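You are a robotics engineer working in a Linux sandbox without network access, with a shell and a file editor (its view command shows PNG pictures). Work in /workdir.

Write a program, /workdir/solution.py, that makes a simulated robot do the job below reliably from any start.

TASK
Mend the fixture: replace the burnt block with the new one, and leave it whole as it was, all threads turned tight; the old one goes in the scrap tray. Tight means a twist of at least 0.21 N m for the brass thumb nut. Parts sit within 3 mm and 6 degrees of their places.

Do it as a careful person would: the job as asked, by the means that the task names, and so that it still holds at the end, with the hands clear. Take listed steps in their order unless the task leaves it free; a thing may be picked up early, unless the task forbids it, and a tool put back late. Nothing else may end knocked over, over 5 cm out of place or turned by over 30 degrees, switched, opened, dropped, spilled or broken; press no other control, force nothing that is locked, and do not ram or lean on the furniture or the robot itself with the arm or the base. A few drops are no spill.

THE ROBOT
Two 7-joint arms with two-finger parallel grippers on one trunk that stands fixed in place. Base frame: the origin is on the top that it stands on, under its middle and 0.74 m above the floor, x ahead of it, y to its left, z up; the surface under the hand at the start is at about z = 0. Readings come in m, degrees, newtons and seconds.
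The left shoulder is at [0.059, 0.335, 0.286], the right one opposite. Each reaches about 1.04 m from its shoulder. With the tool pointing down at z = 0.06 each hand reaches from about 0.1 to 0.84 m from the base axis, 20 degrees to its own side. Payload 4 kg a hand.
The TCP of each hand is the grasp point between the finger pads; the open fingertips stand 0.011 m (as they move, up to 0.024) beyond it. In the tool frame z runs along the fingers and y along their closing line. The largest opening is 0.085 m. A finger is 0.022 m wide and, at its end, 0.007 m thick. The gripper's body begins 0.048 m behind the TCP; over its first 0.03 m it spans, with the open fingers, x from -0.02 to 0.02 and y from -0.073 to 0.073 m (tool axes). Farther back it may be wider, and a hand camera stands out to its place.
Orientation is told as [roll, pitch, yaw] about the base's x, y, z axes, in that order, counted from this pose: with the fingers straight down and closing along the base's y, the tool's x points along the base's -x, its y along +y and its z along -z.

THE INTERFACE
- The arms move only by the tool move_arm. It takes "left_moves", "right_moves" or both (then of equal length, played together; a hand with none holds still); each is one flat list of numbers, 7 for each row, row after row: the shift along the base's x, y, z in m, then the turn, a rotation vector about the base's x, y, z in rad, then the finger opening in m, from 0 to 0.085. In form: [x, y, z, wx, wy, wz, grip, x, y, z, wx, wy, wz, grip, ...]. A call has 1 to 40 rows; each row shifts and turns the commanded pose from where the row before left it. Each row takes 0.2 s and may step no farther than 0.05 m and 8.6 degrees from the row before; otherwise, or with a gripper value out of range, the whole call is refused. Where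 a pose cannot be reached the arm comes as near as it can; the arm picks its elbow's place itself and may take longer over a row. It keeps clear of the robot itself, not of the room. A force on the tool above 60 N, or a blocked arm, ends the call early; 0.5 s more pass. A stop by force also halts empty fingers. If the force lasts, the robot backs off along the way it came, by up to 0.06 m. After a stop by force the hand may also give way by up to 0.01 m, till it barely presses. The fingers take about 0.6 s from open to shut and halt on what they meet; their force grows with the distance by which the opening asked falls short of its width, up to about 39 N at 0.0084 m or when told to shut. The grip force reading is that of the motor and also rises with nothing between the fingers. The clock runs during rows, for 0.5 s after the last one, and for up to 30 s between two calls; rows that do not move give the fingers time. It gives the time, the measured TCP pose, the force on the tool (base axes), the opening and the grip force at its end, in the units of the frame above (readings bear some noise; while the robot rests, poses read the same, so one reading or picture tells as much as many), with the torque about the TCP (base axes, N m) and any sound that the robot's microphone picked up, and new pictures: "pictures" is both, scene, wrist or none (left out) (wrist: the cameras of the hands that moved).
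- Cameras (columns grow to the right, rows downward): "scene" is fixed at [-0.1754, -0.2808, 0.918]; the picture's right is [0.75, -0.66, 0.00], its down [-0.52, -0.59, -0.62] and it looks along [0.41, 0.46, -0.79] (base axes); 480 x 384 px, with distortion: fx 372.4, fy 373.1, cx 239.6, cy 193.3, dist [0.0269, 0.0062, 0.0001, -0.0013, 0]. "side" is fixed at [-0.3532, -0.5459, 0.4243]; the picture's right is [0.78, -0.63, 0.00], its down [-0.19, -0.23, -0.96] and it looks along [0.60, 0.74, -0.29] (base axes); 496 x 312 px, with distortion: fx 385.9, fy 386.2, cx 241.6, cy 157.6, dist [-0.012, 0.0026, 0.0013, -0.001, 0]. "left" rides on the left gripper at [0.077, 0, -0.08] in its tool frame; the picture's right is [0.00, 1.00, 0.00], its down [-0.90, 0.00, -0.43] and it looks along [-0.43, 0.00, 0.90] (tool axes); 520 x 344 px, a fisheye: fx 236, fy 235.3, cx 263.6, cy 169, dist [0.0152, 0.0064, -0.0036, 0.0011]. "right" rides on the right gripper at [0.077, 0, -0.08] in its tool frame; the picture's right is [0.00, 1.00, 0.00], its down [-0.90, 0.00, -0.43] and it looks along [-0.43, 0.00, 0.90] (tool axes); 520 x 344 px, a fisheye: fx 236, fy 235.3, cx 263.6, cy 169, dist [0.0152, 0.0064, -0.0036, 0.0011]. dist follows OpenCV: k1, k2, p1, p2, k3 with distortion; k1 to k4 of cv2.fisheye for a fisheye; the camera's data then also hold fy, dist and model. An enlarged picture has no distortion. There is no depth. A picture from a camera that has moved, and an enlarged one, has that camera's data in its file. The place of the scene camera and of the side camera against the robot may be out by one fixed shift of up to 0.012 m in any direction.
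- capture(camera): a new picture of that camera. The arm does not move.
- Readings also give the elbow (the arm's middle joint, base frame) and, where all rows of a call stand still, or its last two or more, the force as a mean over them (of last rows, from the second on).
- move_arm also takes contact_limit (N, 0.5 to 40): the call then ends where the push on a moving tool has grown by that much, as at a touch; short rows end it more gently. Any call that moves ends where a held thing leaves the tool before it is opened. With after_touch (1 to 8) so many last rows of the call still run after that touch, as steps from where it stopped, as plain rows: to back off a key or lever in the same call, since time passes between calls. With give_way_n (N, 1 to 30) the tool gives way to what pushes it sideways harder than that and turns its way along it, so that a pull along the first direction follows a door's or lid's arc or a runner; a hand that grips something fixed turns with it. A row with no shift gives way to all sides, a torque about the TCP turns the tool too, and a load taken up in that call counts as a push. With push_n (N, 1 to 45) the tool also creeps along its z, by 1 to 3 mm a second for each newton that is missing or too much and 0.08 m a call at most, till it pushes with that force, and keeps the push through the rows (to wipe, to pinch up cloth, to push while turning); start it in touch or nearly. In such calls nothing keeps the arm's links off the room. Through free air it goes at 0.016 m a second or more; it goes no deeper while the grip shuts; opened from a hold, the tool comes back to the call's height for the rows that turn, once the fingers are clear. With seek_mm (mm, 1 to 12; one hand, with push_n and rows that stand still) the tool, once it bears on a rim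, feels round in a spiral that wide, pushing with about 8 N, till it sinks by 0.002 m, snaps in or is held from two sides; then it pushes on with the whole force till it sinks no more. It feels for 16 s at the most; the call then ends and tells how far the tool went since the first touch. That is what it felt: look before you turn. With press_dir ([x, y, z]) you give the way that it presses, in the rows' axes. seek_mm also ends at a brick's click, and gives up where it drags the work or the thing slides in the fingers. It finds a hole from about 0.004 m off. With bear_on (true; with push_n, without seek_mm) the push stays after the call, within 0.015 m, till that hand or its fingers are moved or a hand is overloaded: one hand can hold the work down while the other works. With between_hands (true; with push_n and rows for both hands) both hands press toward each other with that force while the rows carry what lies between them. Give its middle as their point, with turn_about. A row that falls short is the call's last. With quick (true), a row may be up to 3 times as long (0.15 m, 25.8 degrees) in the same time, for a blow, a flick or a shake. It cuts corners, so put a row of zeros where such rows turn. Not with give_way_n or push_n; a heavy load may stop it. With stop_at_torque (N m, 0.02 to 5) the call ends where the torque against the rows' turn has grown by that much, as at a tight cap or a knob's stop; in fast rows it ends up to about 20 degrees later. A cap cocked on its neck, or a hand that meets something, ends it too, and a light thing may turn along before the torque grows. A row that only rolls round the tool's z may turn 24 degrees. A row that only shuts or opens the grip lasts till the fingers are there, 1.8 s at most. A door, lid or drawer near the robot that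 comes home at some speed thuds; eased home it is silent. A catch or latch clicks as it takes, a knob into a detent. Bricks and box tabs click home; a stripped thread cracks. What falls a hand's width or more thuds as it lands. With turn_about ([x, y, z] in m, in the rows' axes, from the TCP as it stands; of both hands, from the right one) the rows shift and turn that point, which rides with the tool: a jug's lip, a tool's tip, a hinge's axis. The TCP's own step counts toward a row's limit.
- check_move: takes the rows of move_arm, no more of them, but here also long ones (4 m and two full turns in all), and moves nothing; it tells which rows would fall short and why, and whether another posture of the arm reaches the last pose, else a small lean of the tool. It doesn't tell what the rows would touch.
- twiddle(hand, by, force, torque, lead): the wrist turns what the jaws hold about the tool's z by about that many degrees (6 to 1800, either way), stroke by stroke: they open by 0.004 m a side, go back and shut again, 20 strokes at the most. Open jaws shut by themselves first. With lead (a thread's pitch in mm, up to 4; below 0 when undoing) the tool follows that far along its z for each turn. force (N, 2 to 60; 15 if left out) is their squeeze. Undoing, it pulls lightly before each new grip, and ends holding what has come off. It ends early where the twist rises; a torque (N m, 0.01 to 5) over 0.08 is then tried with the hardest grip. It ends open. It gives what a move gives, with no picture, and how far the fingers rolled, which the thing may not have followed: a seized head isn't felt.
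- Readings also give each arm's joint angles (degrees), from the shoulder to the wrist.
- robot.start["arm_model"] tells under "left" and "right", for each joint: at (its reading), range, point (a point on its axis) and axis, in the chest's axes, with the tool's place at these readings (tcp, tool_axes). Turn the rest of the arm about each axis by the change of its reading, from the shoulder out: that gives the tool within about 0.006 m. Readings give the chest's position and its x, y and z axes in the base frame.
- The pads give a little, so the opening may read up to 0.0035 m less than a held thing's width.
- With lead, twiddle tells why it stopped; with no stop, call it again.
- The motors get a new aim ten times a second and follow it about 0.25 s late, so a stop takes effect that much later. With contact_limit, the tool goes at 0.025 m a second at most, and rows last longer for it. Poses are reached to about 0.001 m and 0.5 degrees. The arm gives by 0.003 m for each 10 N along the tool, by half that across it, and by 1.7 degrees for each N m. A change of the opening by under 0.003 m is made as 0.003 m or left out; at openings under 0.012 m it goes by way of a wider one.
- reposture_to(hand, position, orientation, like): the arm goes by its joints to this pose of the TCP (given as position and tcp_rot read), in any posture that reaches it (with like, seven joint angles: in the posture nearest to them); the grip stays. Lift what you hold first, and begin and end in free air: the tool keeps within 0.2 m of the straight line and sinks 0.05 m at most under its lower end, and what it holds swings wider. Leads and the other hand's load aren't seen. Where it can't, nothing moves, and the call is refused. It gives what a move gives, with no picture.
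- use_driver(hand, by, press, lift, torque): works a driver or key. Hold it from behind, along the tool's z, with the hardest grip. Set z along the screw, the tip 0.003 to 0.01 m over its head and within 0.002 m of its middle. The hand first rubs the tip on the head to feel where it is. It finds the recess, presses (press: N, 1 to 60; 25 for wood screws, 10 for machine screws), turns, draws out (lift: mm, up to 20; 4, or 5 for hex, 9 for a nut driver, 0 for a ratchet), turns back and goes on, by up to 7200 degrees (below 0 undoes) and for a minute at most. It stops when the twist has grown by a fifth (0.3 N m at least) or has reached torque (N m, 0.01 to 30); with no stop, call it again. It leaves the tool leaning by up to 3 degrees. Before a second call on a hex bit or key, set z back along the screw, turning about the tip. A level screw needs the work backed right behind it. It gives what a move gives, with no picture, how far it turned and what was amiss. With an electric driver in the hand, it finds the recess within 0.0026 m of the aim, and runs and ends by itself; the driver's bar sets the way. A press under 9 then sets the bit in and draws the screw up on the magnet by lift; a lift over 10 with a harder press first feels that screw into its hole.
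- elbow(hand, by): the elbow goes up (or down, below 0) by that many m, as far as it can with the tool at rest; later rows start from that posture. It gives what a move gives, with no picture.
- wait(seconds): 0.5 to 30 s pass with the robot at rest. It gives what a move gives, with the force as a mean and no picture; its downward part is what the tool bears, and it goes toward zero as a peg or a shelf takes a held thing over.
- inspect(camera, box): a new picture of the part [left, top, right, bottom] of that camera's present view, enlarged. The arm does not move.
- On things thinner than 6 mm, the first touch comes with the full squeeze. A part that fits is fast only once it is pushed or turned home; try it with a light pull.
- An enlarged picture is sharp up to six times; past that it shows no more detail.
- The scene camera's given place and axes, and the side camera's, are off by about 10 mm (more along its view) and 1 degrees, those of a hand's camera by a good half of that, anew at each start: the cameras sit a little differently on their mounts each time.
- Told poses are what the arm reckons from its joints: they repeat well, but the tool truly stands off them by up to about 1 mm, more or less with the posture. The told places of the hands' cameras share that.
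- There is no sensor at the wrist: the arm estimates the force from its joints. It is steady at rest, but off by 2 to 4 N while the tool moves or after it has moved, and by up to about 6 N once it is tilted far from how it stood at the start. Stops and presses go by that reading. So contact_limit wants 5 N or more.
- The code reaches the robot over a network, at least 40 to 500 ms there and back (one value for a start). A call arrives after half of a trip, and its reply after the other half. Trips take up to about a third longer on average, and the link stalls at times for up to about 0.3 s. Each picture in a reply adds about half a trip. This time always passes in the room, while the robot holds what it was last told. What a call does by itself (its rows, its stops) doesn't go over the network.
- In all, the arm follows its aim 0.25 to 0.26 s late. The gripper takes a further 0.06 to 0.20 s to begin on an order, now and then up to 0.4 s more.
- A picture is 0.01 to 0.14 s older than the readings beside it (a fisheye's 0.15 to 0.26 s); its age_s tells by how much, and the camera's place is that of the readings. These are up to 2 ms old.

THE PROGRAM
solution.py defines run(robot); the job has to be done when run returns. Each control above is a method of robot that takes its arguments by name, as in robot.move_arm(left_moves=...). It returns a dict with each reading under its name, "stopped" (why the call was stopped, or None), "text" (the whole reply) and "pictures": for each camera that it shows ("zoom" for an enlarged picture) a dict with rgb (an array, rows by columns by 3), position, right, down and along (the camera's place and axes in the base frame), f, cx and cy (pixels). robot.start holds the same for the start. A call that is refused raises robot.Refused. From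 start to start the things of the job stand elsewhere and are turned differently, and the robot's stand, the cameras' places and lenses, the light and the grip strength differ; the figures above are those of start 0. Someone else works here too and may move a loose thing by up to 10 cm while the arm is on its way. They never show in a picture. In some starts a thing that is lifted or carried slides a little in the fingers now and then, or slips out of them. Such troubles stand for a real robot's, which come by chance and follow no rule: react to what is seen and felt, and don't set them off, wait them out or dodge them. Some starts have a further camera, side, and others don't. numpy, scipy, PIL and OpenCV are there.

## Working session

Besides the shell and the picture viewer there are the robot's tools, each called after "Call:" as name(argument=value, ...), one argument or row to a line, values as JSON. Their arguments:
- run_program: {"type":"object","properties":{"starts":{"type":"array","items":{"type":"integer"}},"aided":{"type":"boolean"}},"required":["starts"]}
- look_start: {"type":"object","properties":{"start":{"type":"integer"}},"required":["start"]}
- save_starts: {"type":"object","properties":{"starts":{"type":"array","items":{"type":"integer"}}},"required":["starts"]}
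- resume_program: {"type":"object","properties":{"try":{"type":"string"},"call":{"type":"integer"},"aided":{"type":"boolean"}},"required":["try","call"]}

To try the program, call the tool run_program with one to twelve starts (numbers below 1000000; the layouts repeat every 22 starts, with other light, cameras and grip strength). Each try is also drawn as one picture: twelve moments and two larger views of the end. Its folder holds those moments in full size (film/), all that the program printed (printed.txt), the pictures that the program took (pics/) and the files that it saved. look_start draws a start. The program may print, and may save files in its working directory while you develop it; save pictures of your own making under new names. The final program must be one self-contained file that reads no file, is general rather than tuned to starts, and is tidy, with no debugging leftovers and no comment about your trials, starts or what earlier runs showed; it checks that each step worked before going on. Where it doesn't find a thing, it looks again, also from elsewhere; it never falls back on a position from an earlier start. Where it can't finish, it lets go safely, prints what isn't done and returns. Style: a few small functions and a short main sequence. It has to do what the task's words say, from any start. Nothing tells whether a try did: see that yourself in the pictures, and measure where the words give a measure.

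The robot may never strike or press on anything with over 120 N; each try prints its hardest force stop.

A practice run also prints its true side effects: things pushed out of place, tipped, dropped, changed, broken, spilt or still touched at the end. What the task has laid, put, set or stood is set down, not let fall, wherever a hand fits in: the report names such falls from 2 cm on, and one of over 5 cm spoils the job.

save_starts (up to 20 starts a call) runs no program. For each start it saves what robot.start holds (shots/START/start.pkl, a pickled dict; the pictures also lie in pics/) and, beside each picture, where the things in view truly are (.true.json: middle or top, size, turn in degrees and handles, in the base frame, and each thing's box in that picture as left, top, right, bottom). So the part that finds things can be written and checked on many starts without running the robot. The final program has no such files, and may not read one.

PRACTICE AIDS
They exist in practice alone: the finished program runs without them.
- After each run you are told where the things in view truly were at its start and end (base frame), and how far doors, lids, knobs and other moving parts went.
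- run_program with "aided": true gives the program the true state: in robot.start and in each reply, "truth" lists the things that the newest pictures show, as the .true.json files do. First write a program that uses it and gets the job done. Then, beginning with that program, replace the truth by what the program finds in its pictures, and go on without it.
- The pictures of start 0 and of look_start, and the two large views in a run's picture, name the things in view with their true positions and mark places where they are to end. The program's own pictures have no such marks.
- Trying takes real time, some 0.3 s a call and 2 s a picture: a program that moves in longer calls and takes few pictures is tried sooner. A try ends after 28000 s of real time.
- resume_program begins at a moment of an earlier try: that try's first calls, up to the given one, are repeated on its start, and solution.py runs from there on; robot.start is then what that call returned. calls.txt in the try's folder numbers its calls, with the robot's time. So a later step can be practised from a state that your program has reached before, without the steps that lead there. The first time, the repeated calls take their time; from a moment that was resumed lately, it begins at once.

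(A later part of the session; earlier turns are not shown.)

```bash
cd /workdir; cat dev/lay.py; python3 dev/lay.py; cat shots/0/pics/*scene.true.json | head -c 3000; ls shots/0 shots/0/pics
```

```text
import json,glob,pickle,sys
for s in range(22):
    T={}
    for c in ['scene','side','left','right']:
        try: d=json.load(open(f'shots/{s}/pics/000_{c}.true.json'))
        except: continue
        for t in d['things']:
            T[(t['name'],str(t.get('centre',t.get('top'))))]=t
    st=pickle.load(open(f'shots/{s}/start.pkl','rb'))
    print('---',s,st['left_position'],st['right_position'],st['left_tcp_rot'],st['right_tcp_rot'],list(st['pictures']), st['pictures']['scene']['position'], st['chest position'])
    for k,t in T.items():
        if 'drawer' in k[0]: continue
        print('   ',k[0],t.get('centre',t.get('top')),t.get('size'),t.get('yaw'),t.get('foot_top_z'))
--- 0 [0.3569, 0.5151, 0.3789] [0.3731, 0.048, 0.3016] [-0.1, 0.0, -0.1] [0.0, 0.0, 0.0] ['scene', 'right', 'left', 'side'] [-0.1754 -0.2808  0.918 ] [-0.0001, 0.0, 0.2859]
    fixture base [0.221, 0.25, 0.071] [0.22, 0.12, 0.141] -114.0 [0.0, 0.141]
    new block [0.059, -0.102, 0.015] [0.072, 0.04, 0.03] -37.0 [0.0, 0.03]
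    blue nest plate [0.22, 0.25, 0.083] [0.18, 0.052, 0.012] -114.0 [0.077, 0.089]
    black spacer [0.251, 0.319, 0.1] [0.02, 0.02, 0.03] -114.0 [0.085, 0.115]
    black spacer [0.19, 0.181, 0.1] [0.02, 0.02, 0.03] -114.0 [0.085, 0.115]
    press bar [0.22, 0.25, 0.112] [0.18, 0.036, 0.026] -114.0 [0.099, 0.125]
    brass thumb nut [0.251, 0.319, 0.133] [0.028, 0.028, 0.016] -114.0 [0.125, 0.141]
    brass thumb nut [0.19, 0.181, 0.133] [0.028, 0.028, 0.016] -114.0 [0.125, 0.141]
    burnt block [0.22, 0.25, 0.067] [0.072, 0.04, 0.03] -114.0 [0.052, 0.082]
    scrap tray [0.235, -0.16, 0.004] [0.152, 0.112] -90.0 None
--- 1 [0.4576, 0.047, 0.3987] [0.4327, -0.454, 0.3704] [0.0, 0.0, 0.0] [0.0, 0.0, -0.2] ['scene', 'right', 'left', 'side'] [-0.6531  0.4544  0.6954] [0.0001, -0.0, 0.2859]
    fixture base [0.212, -0.045, 0.071] [0.22, 0.12, 0.141] -87.0 [0.0, 0.141]
    new block [0.022, -0.139, 0.015] [0.072, 0.04, 0.03] 172.0 [0.0, 0.03]
    blue nest plate [0.212, -0.045, 0.083] [0.18, 0.052, 0.012] -87.0 [0.077, 0.089]
    black spacer [0.208, 0.03, 0.1] [0.02, 0.02, 0.03] -87.0 [0.085, 0.115]
    black spacer [0.217, -0.12, 0.1] [0.02, 0.02, 0.03] -87.0 [0.085, 0.115]
    press bar [0.212, -0.045, 0.112] [0.18, 0.036, 0.026] -87.0 [0.099, 0.125]
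    brass thumb nut [0.208, 0.03, 0.133] [0.028, 0.028, 0.016] -87.0 [0.125, 0.141]
    brass thumb nut [0.217, -0.12, 0.133] [0.028, 0.028, 0.016] -87.0 [0.125, 0.141]
    burnt block [0.212, -0.045, 0.067] [0.072, 0.04, 0.03] -87.0 [0.052, 0.082]
    scrap tray [0.235, -0.31, 0.004] [0.152, 0.112] -90.0 None
--- 2 [0.0619, 0.6759, 0.3398] [0.3759, 0.0171, 0.301] [-0.1, 0.0, 0.0] [0.0, 0.0, 0.0] ['scene', 'right', 'left', 'side'] [-0.7592  1.3781  1.0956] [-0.0, -0.0002, 0.2858]
    fixture base [0.151, 0.572, 0.071] [0.22, 0.12, 0.141] -79.0 [0.0, 0.141]
    new block [0.293, 0.425, 0.015] [0.072, 0.04, 0.03] 60.0 [0.0, 0.03]
    blue nest plate [0.151, 0.572, 0.083] [0.18, 0.052, 0.012] -79.0 [0.077, 0.089]
    black spacer [0.137, 0.645, 0.1] [0.02, 0.02, 0.03] -79.0 [0.085, 0.115]
    black spacer [0.166, 0.498, 0.1] [0.02, 0.02, 0.03] -79.0 [0.085, 0.115]
    press bar [0.151, 0.572, 0.112] [0.18, 0.036, 0.026] -79.0 [0.099, 0.125]
    brass thumb nut [0.137, 0.645, 0.133] [0.028, 0.028, 0.016] -79.0 [0.125, 0.141]
    brass thumb nut [0.166, 0.498, 0.133] [0.028, 0.028, 0.016] -79.0 [0.125, 0.141]
    burnt block [0.151, 0.572, 0.067] [0.072, 0.04, 0.03] -79.0 [0.052, 0.082]
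    scrap tray [0.095, 0.174, 0.004] [0.152, 0.112] 96.0 None
--- 3 [0.0619, 0.6756, 0.3854] [0.3736, 0.0445, 0.3014] [0.0, 0.0, 0.1] [0.0, 0.0, 0.0] ['scene', 'right', 'left', 'side'] [-0.3391  1.0104  0.424 ] [-0.0001, 0.0, 0.2857]
    fixture base [0.186, 0.592, 0.071] [0.22, 0.12, 0.141] -98.0 [0.0, 0.141]
    new block [0.068, 0.136, 0.015] [0.072, 0.04, 0.03] -179.0 [0.0, 0.03]
    blue nest plate [0.186, 0.592, 0.083] [0.18, 0.052, 0.012] -98.0 [0.077, 0.089]
    black spacer [0.197, 0.667, 0.1] [0.02, 0.02, 0.03] -98.0 [0.085, 0.115]
    black spacer [0.175, 0.518, 0.1] [0.02, 0.02, 0.03] -98.0 [0.085, 0.115]
    press bar [0.186, 0.592, 0.112] [0.18, 0.036, 0.026] -98.0 [0.099, 0.125]
    brass thumb nut [0.197, 0.667, 0.133] [0.028, 0.028, 0.016] -98.0 [0.125, 0.141]
    brass thumb nut [0.175, 0.518, 0.133] [0.028, 0.028, 0.016] -98.0 [0.125, 0.141]
    burnt block [0.186, 0.592, 0.067] [0.072, 0.04, 0.03] -98.0 [0.052, 0.082]
    scrap tray [0.235, 0.19, 0.004] [0.152, 0.112] -90.0 None
--- 4 [0.0629, 0.6769, 0.3529] [0.3708, 0.0622, 0.3796] [0.0, 0.0, 0.0] [0.1, 0.0, 0.0] ['scene', 'right', 'left', 'side'] [-0.3556  1.4062  1.3254] [-0.0001, 0.0001, 0.2858]
    fixture base [0.201, 0.577, 0.071] [0.22, 0.12, 0.141] -125.0 [0.0, 0.141]
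    new block [0.038, 0.203, 0.015] [0.072, 0.04, 0.03] 77.0 [0.0, 0.03]
    blue nest plate [0.201, 0.577, 0.083] [0.18, 0.052, 0.012] -125.0 [0.077, 0.089]
    black spacer [0.244, 0.638, 0.1] [0.02, 0.02, 0.03] -125.0 [0.085, 0.115]
    black spacer [0.158, 0.516, 0.1] [0.02, 0.02, 0.03] -125.0 [0.085, 0.115]
    press bar [0.201, 0.577, 0.112] [0.18, 0.036, 0.026] -125.0 [0.099, 0.125]
    brass thumb nut [0.244, 0.638, 0.133] [0.028, 0.028, 0.016] -125.0 [0.125, 0.141]
    brass thumb nut [0.158, 0.516, 0.133] [0.028, 0.028, 0.016] -125.0 [0.125, 0.141]
    burnt block [0.201, 0.577, 0.067] [0.072, 0.04, 0.03] -125.0 [0.052, 0.082]
    scrap tray [0.224, 0.304, 0.004] [0.152, 0.112] -86.0 None
--- 5 [0.3451, 0.1497, 0.4312] [0.4047, -0.2175, 0.4041] [0.0, 0.0, 0.0] [0.1, 0.0, 0.0] ['scene', 'right', 'left', 'side'] [ 0.3924 -0.7431  0.4821] [-0.0, 0.0002, 0.2859]
    fixture base [0.243, 0.041, 0.071] [0.22, 0.12, 0.141] -105.0 [0.0, 0.141]
    new block [0.022, -0.127, 0.015] [0.072, 0.04, 0.03] 79.0 [0.0, 0.03]
    blue nest plate [0.243, 0.041, 0.083] [0.18, 0.052, 0.012] -105.0 [0.077, 0.089]
    black spacer [0.262, 0.113, 0.1] [0.02, 0.02, 0.03] -105.0 [0.085, 0.115]
    black spacer [0.223, -0.031, 0.1] [0.02, 0.02, 0.03] -105.0 [0.085, 0.115]
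    press bar [0.243, 0.041, 0.112] [0.18, 0.036, 0.026] -105.0 [0.099, 0.125]
    brass thumb nut [0.262, 0.113, 0.133] [0.028, 0.028, 0.016] -105.0 [0.125, 0.141]
    brass thumb nut [0.223, -0.031, 0.133] [0.028, 0.028, 0.016] -105.0 [0.125, 0.141]
    burnt block [0.243, 0.041, 0.067] [0.072, 0.04, 0.03] -105.0 [0.052, 0.082]
    scrap tray [0.235, -0.21, 0.004] [0.152, 0.112] -90.0 None
--- 6 [0.3314, 0.1781, 0.4254] [0.3487, -0.1408, 0.3695] [0.0, 0.0, 0.0] [0.0, 0.0, 0.0] ['scene', 'right', 'left', 'side'] [-0.898   0.7038  1.0964] [-0.0002, -0.0001, 0.2859]
    fixture base [0.187, 0.057, 0.071] [0.22, 0.12, 0.141] -93.0 [0.0, 0.141]
    new block [-0.038, -0.107, 0.015] [0.072, 0.04, 0.03] 103.0 [0.0, 0.03]
    blue nest plate [0.187, 0.057, 0.083] [0.18, 0.052, 0.012] -93.0 [0.077, 0.089]
    black spacer [0.191, 0.131, 0.1] [0.02, 0.02, 0.03] -93.0 [0.085, 0.115]
    black spacer [0.183, -0.018, 0.1] [0.02, 0.02, 0.03] -93.0 [0.085, 0.115]
    press bar [0.187, 0.057, 0.112] [0.18, 0.036, 0.026] -93.0 [0.099, 0.125]
    brass thumb nut [0.191, 0.131, 0.133] [0.028, 0.028, 0.016] -93.0 [0.125, 0.141]
    brass thumb nut [0.183, -0.018, 0.133] [0.028, 0.028, 0.016] -93.0 [0.125, 0.141]
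    burnt block [0.187, 0.057, 0.067] [0.072, 0.04, 0.03] -93.0 [0.052, 0.082]
    scrap tray [0.146, -0.187, 0.004] [0.152, 0.112] -94.0 None
--- 7 [0.3615, 0.1041, 0.4286] [0.412, -0.2043, 0.3287] [0.0, 0.0, 0.0] [0.0, -0.1, 0.0] ['scene', 'right', 'left', 'side'] [-0.15   -0.5278  0.8379] [-0.0003, 0.0001, 0.2859]
    fixture base [0.255, 0.046, 0.071] [0.22, 0.12, 0.141] -89.0 [0.0, 0.141]
    new block [-0.006, -0.158, 0.015] [0.072, 0.04, 0.03] 99.0 [0.0, 0.03]
    blue nest plate [0.255, 0.046, 0.083] [0.18, 0.052, 0.012] -89.0 [0.077, 0.089]
    black spacer [0.254, 0.121, 0.1] [0.02, 0.02, 0.03] -89.0 [0.085, 0.115]
    black spacer [0.257, -0.029, 0.1] [0.02, 0.02, 0.03] -89.0 [0.085, 0.115]
    press bar [0.255, 0.046, 0.112] [0.18, 0.036, 0.026] -89.0 [0.099, 0.125]
    brass thumb nut [0.254, 0.121, 0.133] [0.028, 0.028, 0.016] -89.0 [0.125, 0.141]
    brass thumb nut [0.257, -0.029, 0.133] [0.028, 0.028, 0.016] -89.0 [0.125, 0.141]
    burnt block [0.255, 0.046, 0.067] [0.072, 0.04, 0.03] -89.0 [0.052, 0.082]
    scrap tray [0.235, -0.31, 0.004] [0.152, 0.112] -90.0 None
--- 8 [0.3736, 0.0411, 0.3308] [0.3509, -0.2983, 0.3798] [-0.1, 0.0, 0.0] [0.0, -0.1, -0.1] ['scene', 'right', 'left', 'side'] [-0.2837  0.7705  0.8672] [-0.0001, 0.0002, 0.2858]
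    fixture base [0.234, -0.033, 0.071] [0.22, 0.12, 0.141] -95.0 [0.0, 0.141]
    new block [-0.005, -0.223, 0.015] [0.072, 0.04, 0.03] -71.0 [0.0, 0.03]
    blue nest plate [0.234, -0.033, 0.083] [0.18, 0.052, 0.012] -95.0 [0.077, 0.089]
    black spacer [0.241, 0.042, 0.1] [0.02, 0.02, 0.03] -95.0 [0.085, 0.115]
    black spacer [0.227, -0.108, 0.1] [0.02, 0.02, 0.03] -95.0 [0.085, 0.115]
    press bar [0.234, -0.033, 0.112] [0.18, 0.036, 0.026] -95.0 [0.099, 0.125]
    brass thumb nut [0.241, 0.042, 0.133] [0.028, 0.028, 0.016] -95.0 [0.125, 0.141]
    brass thumb nut [0.227, -0.108, 0.133] [0.028, 0.028, 0.016] -95.0 [0.125, 0.141]
    burnt block [0.234, -0.033, 0.067] [0.072, 0.04, 0.03] -95.0 [0.052, 0.082]
    scrap tray [0.235, -0.31, 0.004] [0.152, 0.112] -90.0 None
--- 9 [0.4522, 0.3675, 0.4041] [0.374, -0.0429, 0.3289] [0.0, 0.1, -0.1] [0.0, 0.0, 0.0] ['scene', 'right', 'left', 'side'] [-0.1124 -0.4469  0.9494] [-0.0001, -0.0, 0.2858]
    fixture base [0.151, 0.117, 0.071] [0.22, 0.12, 0.141] -81.0 [0.0, 0.141]
    new block [0.108, -0.189, 0.015] [0.072, 0.04, 0.03] -65.0 [0.0, 0.03]
    blue nest plate [0.151, 0.117, 0.083] [0.18, 0.052, 0.012] -81.0 [0.077, 0.089]
    black spacer [0.139, 0.192, 0.1] [0.02, 0.02, 0.03] -81.0 [0.085, 0.115]
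    black spacer [0.162, 0.043, 0.1] [0.02, 0.02, 0.03] -81.0 [0.085, 0.115]
    press bar [0.151, 0.117, 0.112] [0.18, 0.036, 0.026] -81.0 [0.099, 0.125]
    brass thumb nut [0.139, 0.192, 0.133] [0.028, 0.028, 0.016] -81.0 [0.125, 0.141]
    brass thumb nut [0.162, 0.043, 0.133] [0.028, 0.028, 0.016] -81.0 [0.125, 0.141]
    burnt block [0.151, 0.117, 0.067] [0.072, 0.04, 0.03] -81.0 [0.052, 0.082]
    scrap tray [0.235, -0.26, 0.004] [0.152, 0.112] -90.0 None
--- 10 [0.3667, 0.0833, 0.3736] [0.3569, -0.2904, 0.4104] [0.0, 0.0, 0.0] [0.0, 0.0, 0.0] ['scene', 'right', 'left', 'side'] [0.7587 0.7573 0.937 ] [-0.0, 0.0001, 0.2857]
    fixture base [0.202, -0.086, 0.071] [0.22, 0.12, 0.141] 107.0 [0.0, 0.141]
    new block [-0.012, -0.132, 0.015] [0.072, 0.04, 0.03] 168.0 [0.0, 0.03]
    blue nest plate [0.202, -0.086, 0.083] [0.18, 0.052, 0.012] 107.0 [0.077, 0.089]
    black spacer [0.225, -0.158, 0.1] [0.02, 0.02, 0.03] 107.0 [0.085, 0.115]
    black spacer [0.18, -0.014, 0.1] [0.02, 0.02, 0.03] 107.0 [0.085, 0.115]
    press bar [0.202, -0.086, 0.112] [0.18, 0.036, 0.026] 107.0 [0.099, 0.125]
    brass thumb nut [0.225, -0.158, 0.133] [0.028, 0.028, 0.016] 107.0 [0.125, 0.141]
    brass thumb nut [0.18, -0.014, 0.133] [0.028, 0.028, 0.016] 107.0 [0.125, 0.141]
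    burnt block [0.202, -0.086, 0.067] [0.072, 0.04, 0.03] 107.0 [0.052, 0.082]
    scrap tray [0.015, 0.16, 0.004] [0.152, 0.112] 90.0 None
--- 11 [0.5422, -0.0375, 0.301] [0.3594, -0.4881, 0.3887] [0.0, 0.0, 0.1] [0.0, 0.0, 0.0] ['scene', 'right', 'left', 'side'] [0.7019 0.3658 0.7886] [-0.0001, -0.0001, 0.2858]
    fixture base [0.192, -0.123, 0.071] [0.22, 0.12, 0.141] 59.0 [0.0, 0.141]
    new block [0.159, 0.103, 0.015] [0.072, 0.04, 0.03] 140.0 [0.0, 0.03]
    blue nest plate [0.192, -0.123, 0.083] [0.18, 0.052, 0.012] 59.0 [0.077, 0.089]
    black spacer [0.153, -0.187, 0.1] [0.02, 0.02, 0.03] 59.0 [0.085, 0.115]
    black spacer [0.231, -0.059, 0.1] [0.02, 0.02, 0.03] 59.0 [0.085, 0.115]
    press bar [0.192, -0.123, 0.112] [0.18, 0.036, 0.026] 59.0 [0.099, 0.125]
    brass thumb nut [0.153, -0.187, 0.133] [0.028, 0.028, 0.016] 59.0 [0.125, 0.141]
    brass thumb nut [0.231, -0.059, 0.133] [0.028, 0.028, 0.016] 59.0 [0.125, 0.141]
    burnt block [0.192, -0.123, 0.067] [0.072, 0.04, 0.03] 59.0 [0.052, 0.082]
    scrap tray [0.015, 0.16, 0.004] [0.152, 0.112] 90.0 None
--- 12 [0.3992, 0.3692, 0.3708] [0.376, 0.0091, 0.3009] [0.0, -0.1, 0.0] [0.0, 0.0, 0.0] ['scene', 'right', 'left', 'side'] [-0.4419 -0.5517  1.0273] [0.0001, -0.0, 0.2857]
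    fixture base [0.196, 0.114, 0.071] [0.22, 0.12, 0.141] -101.0 [0.0, 0.141]
    new block [0.011, -0.134, 0.015] [0.072, 0.04, 0.03] 63.0 [0.0, 0.03]
    blue nest plate [0.196, 0.114, 0.083] [0.18, 0.052, 0.012] -101.0 [0.077, 0.089]
    black spacer [0.21, 0.188, 0.1] [0.02, 0.02, 0.03] -101.0 [0.085, 0.115]
    black spacer [0.182, 0.04, 0.1] [0.02, 0.02, 0.03] -101.0 [0.085, 0.115]
    press bar [0.196, 0.114, 0.112] [0.18, 0.036, 0.026] -101.0 [0.099, 0.125]
    brass thumb nut [0.21, 0.188, 0.133] [0.028, 0.028, 0.016] -101.0 [0.125, 0.141]
    brass thumb nut [0.182, 0.04, 0.133] [0.028, 0.028, 0.016] -101.0 [0.125, 0.141]
    burnt block [0.196, 0.114, 0.067] [0.072, 0.04, 0.03] -101.0 [0.052, 0.082]
    scrap tray [0.185, -0.16, 0.004] [0.152, 0.112] -90.0 None
--- 13 [0.3831, 0.2542, 0.3736] [0.3761, -0.0088, 0.3741] [-0.1, 0.0, 0.0] [0.0, 0.0, 0.0] ['scene', 'right', 'left', 'side'] [-0.1225  0.3509  0.87  ] [-0.0003, -0.0, 0.2857]
    fixture base [0.219, 0.119, 0.071] [0.22, 0.12, 0.141] -80.0 [0.0, 0.141]
    new block [0.104, -0.185, 0.015] [0.072, 0.04, 0.03] -103.0 [0.0, 0.03]
    blue nest plate [0.219, 0.119, 0.083] [0.18, 0.052, 0.012] -80.0 [0.077, 0.089]
    black spacer [0.232, 0.045, 0.1] [0.02, 0.02, 0.03] -80.0 [0.085, 0.115]
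    press bar [0.219, 0.119, 0.112] [0.18, 0.036, 0.026] -80.0 [0.099, 0.125]
    brass thumb nut [0.205, 0.192, 0.133] [0.028, 0.028, 0.016] -80.0 [0.125, 0.141]
    brass thumb nut [0.232, 0.045, 0.133] [0.028, 0.028, 0.016] -80.0 [0.125, 0.141]
    burnt block [0.219, 0.119, 0.067] [0.072, 0.04, 0.03] -80.0 [0.052, 0.082]
    scrap tray [0.235, -0.21, 0.004] [0.152, 0.112] -90.0 None
--- 14 [0.4305, 0.1596, 0.3428] [0.4095, -0.2089, 0.3863] [0.0, 0.0, -0.1] [0.1, -0.1, 0.0] ['scene', 'right', 'left', 'side'] [-0.3181 -0.7523  0.9983] [0.0, -0.0, 0.2858]
    fixture base [0.252, 0.059, 0.071] [0.22, 0.12, 0.141] -77.0 [0.0, 0.141]
    new block [0.059, -0.139, 0.015] [0.072, 0.04, 0.03] 133.0 [0.0, 0.03]
    blue nest plate [0.252, 0.059, 0.083] [0.18, 0.052, 0.012] -77.0 [0.077, 0.089]
    black spacer [0.234, 0.132, 0.1] [0.02, 0.02, 0.03] -77.0 [0.085, 0.115]
    black spacer [0.269, -0.014, 0.1] [0.02, 0.02, 0.03] -77.0 [0.085, 0.115]
    press bar [0.252, 0.059, 0.112] [0.18, 0.036, 0.026] -77.0 [0.099, 0.125]
    brass thumb nut [0.234, 0.132, 0.133] [0.028, 0.028, 0.016] -77.0 [0.125, 0.141]
    brass thumb nut [0.269, -0.014, 0.133] [0.028, 0.028, 0.016] -77.0 [0.125, 0.141]
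    burnt block [0.252, 0.059, 0.067] [0.072, 0.04, 0.03] -77.0 [0.052, 0.082]
    scrap tray [0.235, -0.31, 0.004] [0.152, 0.112] -90.0 None
--- 15 [0.3776, 0.5005, 0.3413] [0.3736, 0.0449, 0.3009] [0.0, 0.0, -0.1] [0.0, 0.0, 0.0] ['scene', 'right', 'left', 'side'] [-0.194  -0.4189  0.8384] [0.0001, -0.0, 0.2858]
    fixture base [0.175, 0.144, 0.071] [0.22, 0.12, 0.141] -49.0 [0.0, 0.141]
    new block [0.066, -0.198, 0.015] [0.072, 0.04, 0.03] -117.0 [0.0, 0.03]
    blue nest plate [0.175, 0.144, 0.083] [0.18, 0.052, 0.012] -49.0 [0.077, 0.089]
    black spacer [0.125, 0.2, 0.1] [0.02, 0.02, 0.03] -49.0 [0.085, 0.115]
    black spacer [0.224, 0.087, 0.1] [0.02, 0.02, 0.03] -49.0 [0.085, 0.115]
    press bar [0.175, 0.144, 0.112] [0.18, 0.036, 0.026] -49.0 [0.099, 0.125]
    brass thumb nut [0.125, 0.2, 0.133] [0.028, 0.028, 0.016] -49.0 [0.125, 0.141]
    brass thumb nut [0.224, 0.087, 0.133] [0.028, 0.028, 0.016] -49.0 [0.125, 0.141]
    burnt block [0.175, 0.144, 0.067] [0.072, 0.04, 0.03] -49.0 [0.052, 0.082]
    scrap tray [0.22, -0.121, 0.004] [0.152, 0.112] 69.0 None
    leaflet [0.452, 0.077, 0.133] [0.42, 0.193, 0.265] -94.0 [0.0, 0.265]
--- 16 [0.214, 0.3094, 0.3469] [0.3758, 0.0133, 0.3008] [0.0, -0.1, -0.1] [0.0, 0.0, 0.0] ['scene', 'right', 'left', 'side'] [-0.2412 -0.4181  0.7411] [-0.0, 0.0, 0.2858]
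    fixture base [0.156, 0.146, 0.071] [0.22, 0.12, 0.141] -96.0 [0.0, 0.141]
    new block [0.01, -0.199, 0.015] [0.072, 0.04, 0.03] -84.0 [0.0, 0.03]
    blue nest plate [0.156, 0.146, 0.083] [0.18, 0.052, 0.012] -96.0 [0.077, 0.089]
    black spacer [0.165, 0.22, 0.1] [0.02, 0.02, 0.03] -96.0 [0.085, 0.115]
    black spacer [0.148, 0.071, 0.1] [0.02, 0.02, 0.03] -96.0 [0.085, 0.115]
    press bar [0.156, 0.146, 0.112] [0.18, 0.036, 0.026] -96.0 [0.099, 0.125]
    brass thumb nut [0.165, 0.22, 0.133] [0.028, 0.028, 0.016] -96.0 [0.125, 0.141]
    brass thumb nut [0.148, 0.071, 0.133] [0.028, 0.028, 0.016] -96.0 [0.125, 0.141]
    burnt block [0.156, 0.146, 0.067] [0.072, 0.04, 0.03] -96.0 [0.052, 0.082]
    scrap tray [0.277, -0.117, 0.004] [0.152, 0.112] -94.0 None
    leaflet [0.497, 0.03, 0.133] [0.42, 0.193, 0.265] -93.0 [0.0, 0.265]
--- 17 [0.4003, 0.3682, 0.3303] [0.3757, -0.0306, 0.3939] [0.1, -0.1, -0.1] [0.1, -0.1, -0.1] ['scene', 'right', 'left', 'side'] [-0.4167 -0.3364  0.6625] [-0.0001, -0.0002, 0.2856]
    fixture base [0.216, 0.128, 0.071] [0.22, 0.12, 0.141] -109.0 [0.0, 0.141]
    new block [0.077, -0.214, 0.015] [0.072, 0.04, 0.03] -135.0 [0.0, 0.03]
    blue nest plate [0.216, 0.128, 0.083] [0.18, 0.052, 0.012] -109.0 [0.077, 0.089]
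    black spacer [0.24, 0.199, 0.1] [0.02, 0.02, 0.03] -109.0 [0.085, 0.115]
    black spacer [0.192, 0.057, 0.1] [0.02, 0.02, 0.03] -109.0 [0.085, 0.115]
    press bar [0.216, 0.128, 0.112] [0.18, 0.036, 0.026] -109.0 [0.099, 0.125]
    brass thumb nut [0.24, 0.199, 0.133] [0.028, 0.028, 0.016] -109.0 [0.125, 0.141]
    brass thumb nut [0.192, 0.057, 0.133] [0.028, 0.028, 0.016] -109.0 [0.125, 0.141]
    burnt block [0.216, 0.128, 0.067] [0.072, 0.04, 0.03] -109.0 [0.052, 0.082]
    scrap tray [0.235, -0.21, 0.004] [0.152, 0.112] -90.0 None
--- 18 [0.0621, 0.6772, 0.329] [0.3744, 0.0361, 0.3475] [0.0, 0.0, 0.0] [0.0, 0.0, 0.0] ['scene', 'right', 'left', 'side'] [-0.3491  1.5569  1.223 ] [0.0001, 0.0, 0.2859]
    fixture base [0.151, 0.589, 0.071] [0.22, 0.12, 0.141] -141.0 [0.0, 0.141]
    new block [0.012, 0.212, 0.015] [0.072, 0.04, 0.03] -127.0 [0.0, 0.03]
    blue nest plate [0.151, 0.589, 0.083] [0.18, 0.052, 0.012] -141.0 [0.077, 0.089]
    black spacer [0.209, 0.636, 0.1] [0.02, 0.02, 0.03] -141.0 [0.085, 0.115]
    black spacer [0.093, 0.541, 0.1] [0.02, 0.02, 0.03] -141.0 [0.085, 0.115]
    press bar [0.151, 0.589, 0.112] [0.18, 0.036, 0.026] -141.0 [0.099, 0.125]
    brass thumb nut [0.209, 0.636, 0.133] [0.028, 0.028, 0.016] -141.0 [0.125, 0.141]
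    brass thumb nut [0.093, 0.541, 0.133] [0.028, 0.028, 0.016] -141.0 [0.125, 0.141]
    burnt block [0.151, 0.589, 0.067] [0.072, 0.04, 0.03] -141.0 [0.052, 0.082]
    scrap tray [0.185, 0.14, 0.004] [0.152, 0.112] -90.0 None
--- 19 [0.3438, 0.152, 0.407] [0.4025, -0.2228, 0.3632] [0.0, 0.1, 0.0] [0.0, 0.0, 0.0] ['scene', 'right', 'left', 'side'] [-0.5038  0.6618  0.9772] [-0.0001, 0.0001, 0.2859]
    fixture base [0.167, 0.029, 0.071] [0.22, 0.12, 0.141] -119.0 [0.0, 0.141]
    new block [0.08, -0.208, 0.015] [0.072, 0.04, 0.03] -110.0 [0.0, 0.03]
    blue nest plate [0.167, 0.029, 0.083] [0.18, 0.052, 0.012] -119.0 [0.077, 0.089]
    black spacer [0.204, 0.095, 0.1] [0.02, 0.02, 0.03] -119.0 [0.085, 0.115]
    black spacer [0.131, -0.037, 0.1] [0.02, 0.02, 0.03] -119.0 [0.085, 0.115]
    press bar [0.167, 0.029, 0.112] [0.18, 0.036, 0.026] -119.0 [0.099, 0.125]
    brass thumb nut [0.204, 0.095, 0.133] [0.028, 0.028, 0.016] -119.0 [0.125, 0.141]
    brass thumb nut [0.131, -0.037, 0.133] [0.028, 0.028, 0.016] -119.0 [0.125, 0.141]
    burnt block [0.167, 0.029, 0.067] [0.072, 0.04, 0.03] -119.0 [0.052, 0.082]
    scrap tray [0.235, -0.21, 0.004] [0.152, 0.112] -90.0 None
--- 20 [0.3186, 0.2006, 0.4061] [0.4307, -0.1605, 0.3597] [0.0, 0.1, -0.2] [0.0, -0.2, -0.1] ['scene', 'right', 'left', 'side'] [-0.5451  0.5712  0.8567] [-0.0001, -0.0001, 0.2857]
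    fixture base [0.161, 0.076, 0.071] [0.22, 0.12, 0.141] -108.0 [0.0, 0.141]
    new block [0.082, -0.143, 0.015] [0.072, 0.04, 0.03] -40.0 [0.0, 0.03]
    blue nest plate [0.161, 0.076, 0.083] [0.18, 0.052, 0.012] -108.0 [0.077, 0.089]
    black spacer [0.184, 0.148, 0.1] [0.02, 0.02, 0.03] -108.0 [0.085, 0.115]
    black spacer [0.137, 0.005, 0.1] [0.02, 0.02, 0.03] -108.0 [0.085, 0.115]
    press bar [0.161, 0.076, 0.112] [0.18, 0.036, 0.026] -108.0 [0.099, 0.125]
    brass thumb nut [0.184, 0.148, 0.133] [0.028, 0.028, 0.016] -108.0 [0.125, 0.141]
    brass thumb nut [0.137, 0.005, 0.133] [0.028, 0.028, 0.016] -108.0 [0.125, 0.141]
    burnt block [0.161, 0.076, 0.067] [0.072, 0.04, 0.03] -108.0 [0.052, 0.082]
    scrap tray [0.235, -0.26, 0.004] [0.152, 0.112] -90.0 None
--- 21 [0.3745, 0.2653, 0.3339] [0.3739, -0.0399, 0.3267] [-0.1, 0.1, -0.2] [0.0, 0.0, 0.0] ['scene', 'right', 'left', 'side'] [-0.1712 -0.4142  0.8003] [-0.0, -0.0001, 0.286]
    fixture base [0.273, 0.135, 0.071] [0.22, 0.12, 0.141] -87.0 [0.0, 0.141]
    new block [0.029, -0.159, 0.015] [0.072, 0.04, 0.03] -26.0 [0.0, 0.03]
    blue nest plate [0.273, 0.135, 0.083] [0.18, 0.052, 0.012] -87.0 [0.077, 0.089]
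    black spacer [0.269, 0.209, 0.1] [0.02, 0.02, 0.03] -87.0 [0.085, 0.115]
    black spacer [0.276, 0.06, 0.1] [0.02, 0.02, 0.03] -87.0 [0.085, 0.115]
    press bar [0.273, 0.135, 0.112] [0.18, 0.036, 0.026] -87.0 [0.099, 0.125]
    brass thumb nut [0.269, 0.209, 0.133] [0.028, 0.028, 0.016] -87.0 [0.125, 0.141]
    brass thumb nut [0.276, 0.06, 0.133] [0.028, 0.028, 0.016] -87.0 [0.125, 0.141]
    burnt block [0.273, 0.135, 0.067] [0.072, 0.04, 0.03] -87.0 [0.052, 0.082]
    scrap tray [0.235, -0.21, 0.004] [0.152, 0.112] -90.0 None
{"time_s": 0.0, "things": [{"name": "fixture base", "centre": [0.221, 0.25, 0.071], "size": [0.22, 0.12, 0.141], "yaw": -114.0, "tilt": 0, "foot_top_z": [0.0, 0.141], "box": [187, 164, 247, 249]}, {"name": "new block", "centre": [0.059, -0.102, 0.015], "size": [0.072, 0.04, 0.03], "yaw": -37.0, "tilt": 0, "foot_top_z": [0.0, 0.03], "box": [244, 327, 277, 351]}, {"name": "blue nest plate", "centre": [0.22, 0.25, 0.083], "size": [0.18, 0.052, 0.012], "yaw": -114.0, "tilt": 0, "foot_top_z": [0.077, 0.089], "box": [198, 176, 233, 226]}, {"name": "black spacer", "centre": [0.251, 0.319, 0.1], "size": [0.02, 0.02, 0.03], "yaw": -114.0, "tilt": 0, "foot_top_z": [0.085, 0.115]}, {"name": "black spacer", "centre": [0.19, 0.181, 0.1], "size": [0.02, 0.02, 0.03], "yaw": -114.0, "tilt": 0, "foot_top_z": [0.085, 0.115], "box": [219, 215, 226, 221]}, {"name": "press bar", "centre": [0.22, 0.25, 0.112], "size": [0.18, 0.036, 0.026], "yaw": -114.0, "tilt": 0, "foot_top_z": [0.099, 0.125], "box": [200, 166, 231, 217]}, {"name": "brass thumb nut", "centre": [0.251, 0.319, 0.133], "size": [0.028, 0.028, 0.016], "yaw": -114.0, "tilt": 0, "foot_top_z": [0.125, 0.141], "box": [201, 162, 212, 172]}, {"name": "brass thumb nut", "centre": [0.19, 0.181, 0.133], "size":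 [0.028, 0.028, 0.016], "yaw": -114.0, "tilt": 0, "foot_top_z": [0.125, 0.141], "box": [216, 201, 228, 213]}, {"name": "burnt block", "centre": [0.22, 0.25, 0.067], "size": [0.072, 0.04, 0.03], "yaw": -114.0, "tilt": 0, "foot_top_z": [0.052, 0.082]}, {"name": "scrap tray", "top": [0.235, -0.16, 0.004], "size": [0.152, 0.112], "yaw": -90.0}, {"name": "bottom left small parts cabinet drawer", "centre": [0.565, 0.095, 0.339], "handles": [[0.482, 0.095, 0.354]], "moves": "slides", "axis": [-1.0, 0.0, 0.0], "now": 0.0, "shut_open": [0.0, 0.125], "box": [344, 102, 356, 124]}, {"name": "bottom second small parts cabinet drawer", "centre": [0.565, -0.002, 0.339], "handles": [[0.482, -0.002, 0.354]], "moves": "slides", "axis": [-1.0, 0.0, 0.0], "now": 0.0, "shut_open": [0.0, 0.125], "box": [354, 106, 372, 139]}, {"name": "third left small parts cabinet drawer", "centre": [0.565, 0.095, 0.412], "handles": [[0.482, 0.095, 0.427]], "moves": "slides", "axis": [-1.0, 0.0, 0.0], "now": 0.0, "shut_open": [0.0, 0.125], "box": [350, 80, 359, 100]}, {"name": "third second small parts cabinet drawer", "centre": [0.565, -0.002, 0.412], "handles": [[0.482, -0.002, 0.427]], "moves": "slides", "axis": [-1.0, 0.0, 0.0], "now": 0.0, "shut_open": [0.0, 0.125]}, {"name": "bottom third small parts cabinet drawer", "centre": [0.565, -0.099, 0.339], "handles": [[0.482, -0.099, 0.354]], "moves": "slides", "axis": [-1.0, 0.0, 0.0], "now": 0.0, "shut_open": [0.0, 0.125]}, {"name": "second left small parts cabinet drawer", "centre": [0.565, 0.095, 0.485], "handles": [[0.482, 0.095, 0.5]], "moves": "slides", "axis": [-1.0, 0.0, 0.0], "now": 0.0, "shut_open": [0.0, 0.125]}]}shots/0:
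pics
start.pkl

shots/0/pics:
000_left.json
000_left.png
000_left.true.json
000_right.json
000_right.png
000_right.true.json
000_scene.json
000_scene.png
000_scene.true.json
000_side.json
000_side.png
000_side.true.json
```

```bash
cd /workdir; cat dev/mont.py; python3 dev/mont.py 3 520 runs/011_start{1,4,8,13}/pics/{008_left,009_right,010_scene}.png 2>&1 | tail -1; ls runs/011_start4/pics | head -30
```

```text
import sys
from PIL import Image, ImageDraw
def mont(fs,out='/workdir/dev/v.png',cols=4,size=None):
    ims=[Image.open(f).convert('RGB') for f in fs]
    if size: ims=[im.resize((size,int(size*im.size[1]/im.size[0])),Image.LANCZOS) for im in ims]
    w=max(i.size[0] for i in ims); h=max(i.size[1] for i in ims)
    cols=min(cols,len(ims))
    M=Image.new('RGB',(w*cols,h*((len(ims)+cols-1)//cols)))
    for i,im in enumerate(ims):
        ImageDraw.Draw(im).text((3,3),fs[i].split('/')[-1],fill=(255,255,0))
        M.paste(im,((i%cols)*w,(i//cols)*h))
    M.save(out)
if __name__=='__main__':
    mont(sys.argv[3:],cols=int(sys.argv[1]),size=int(sys.argv[2]) or None)
FileNotFoundError: [Errno 2] No such file or directory: 'runs/011_start4/pics/008_left.png'
000_left.json
000_left.png
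000_right.json
000_right.png
000_scene.json
000_scene.png
000_side.json
000_side.png
007_left.json
007_left.png
008_right.json
008_right.png
009_scene.json
009_scene.png
014_right.json
014_right.png
027_scene.json
027_scene.png
028_right.json
028_right.png
```

View /workdir/dev/v.png

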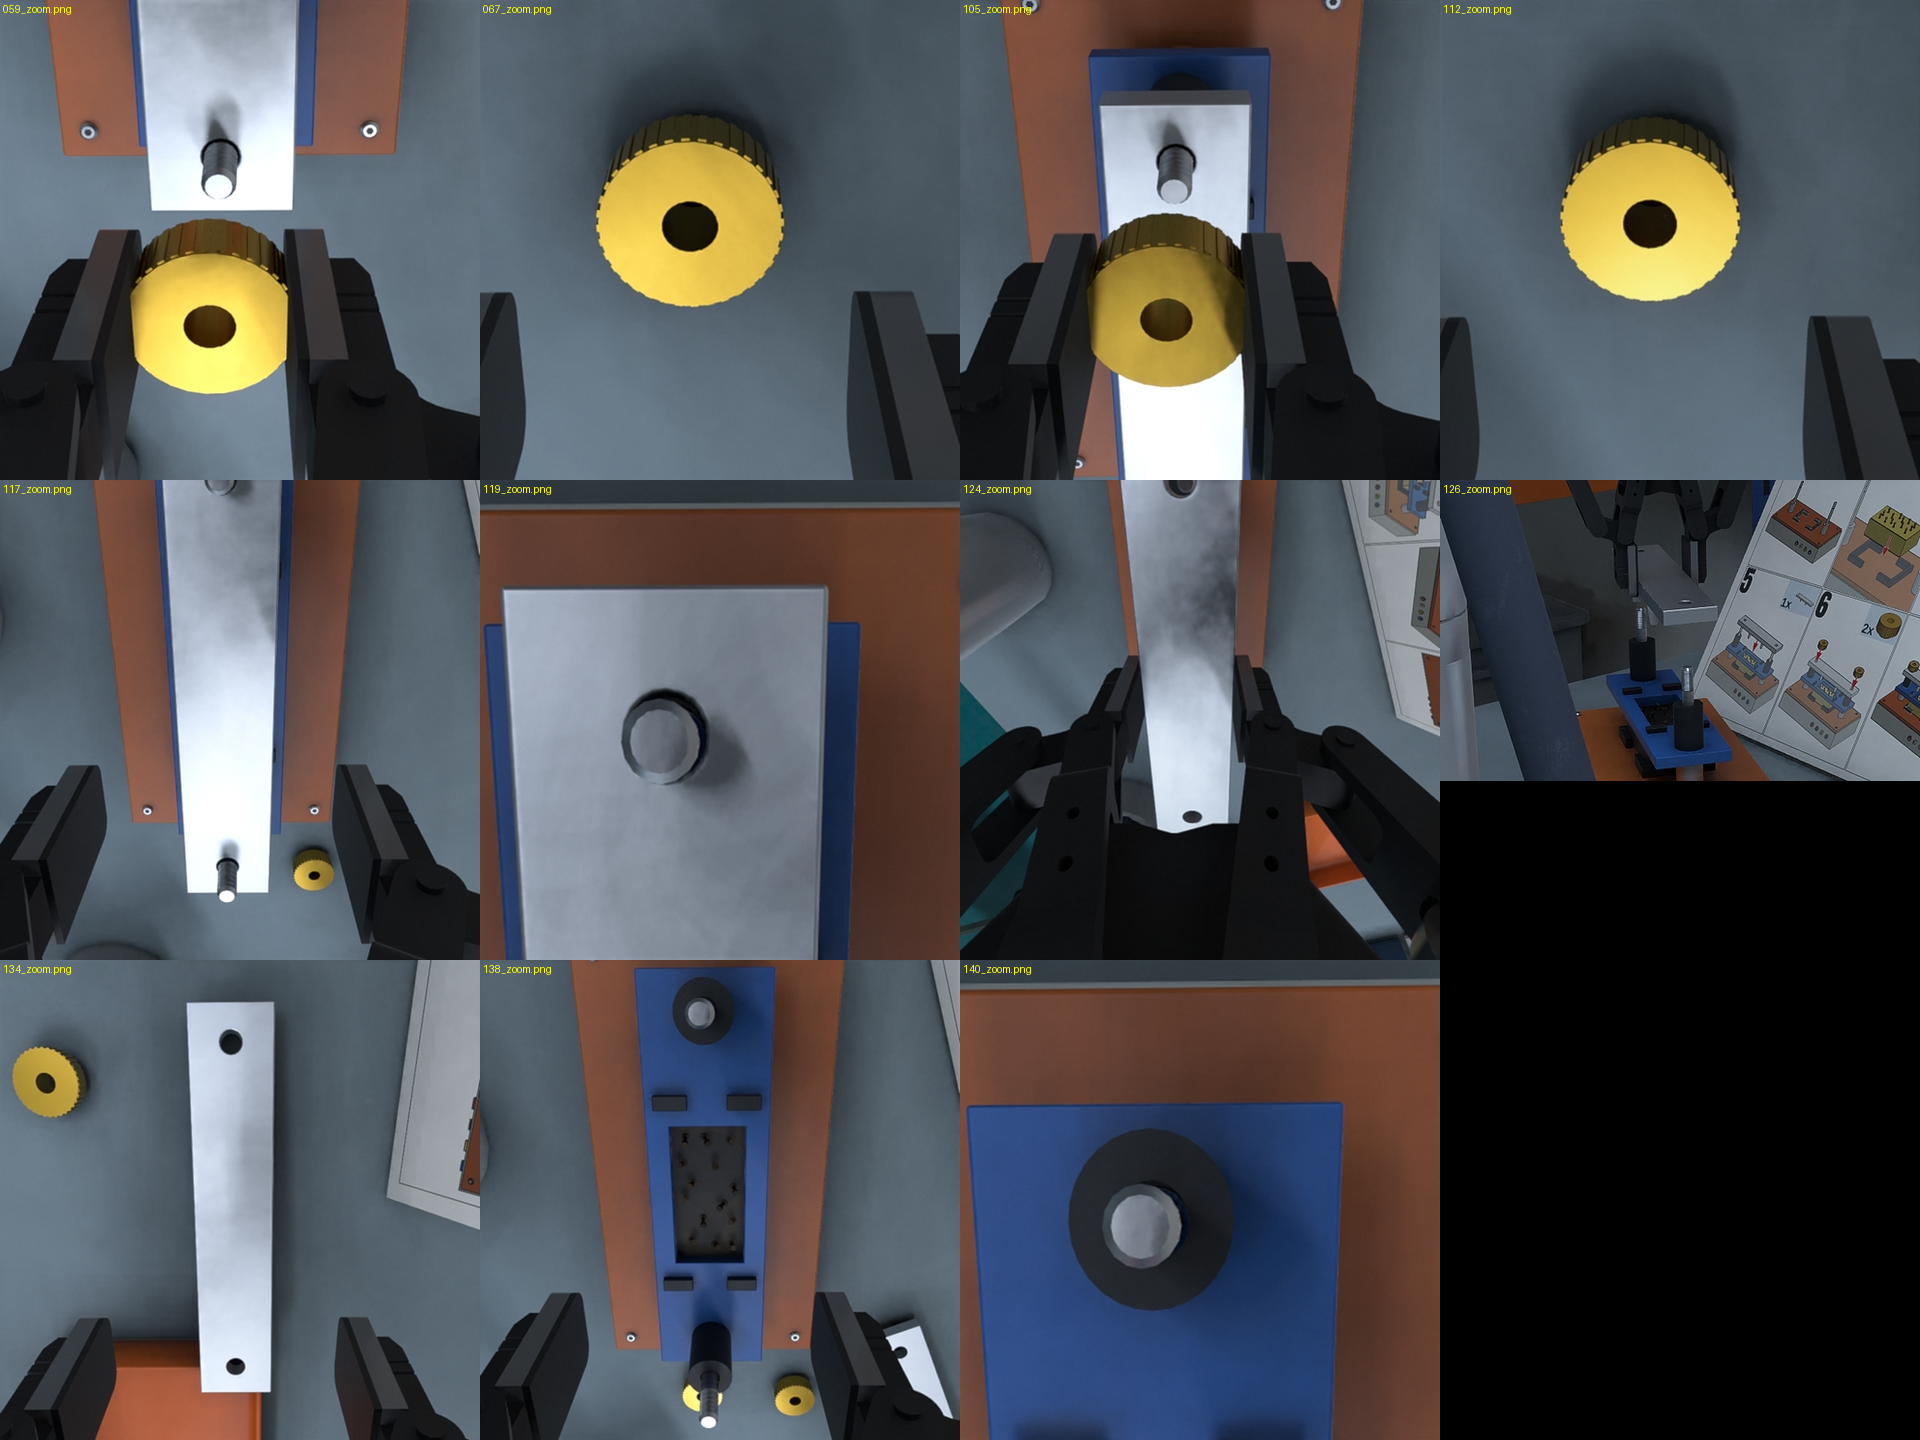

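```bash
cd /workdir; fs=""; for s in 1 4 8 13; do d=runs/011_start$s/pics; fs="$fs $(ls $d/*_left.png | sed -n 2p) $(ls $d/*_right.png | sed -n 2p) $(ls $d/*_scene.png | sed -n 2p)"; done; python3 dev/mont.py 3 520 $fs; cat runs/011_start1/pics/008_left.json | head -c 900
```

```text
{"position": [0.3341, 0.3294, 0.6818], "right": [0.0032, -1.0, -0.0002], "down": [-0.9955, -0.0032, 0.0938], "along": [-0.0938, -0.0002, -0.9955], "f": 236.0, "cx": 263.6, "cy": 169.0, "fy": 235.3, "dist": [0.0152, 0.0064, -0.0036, 0.0011], "model": "fisheye", "age_s": 0.194}
```

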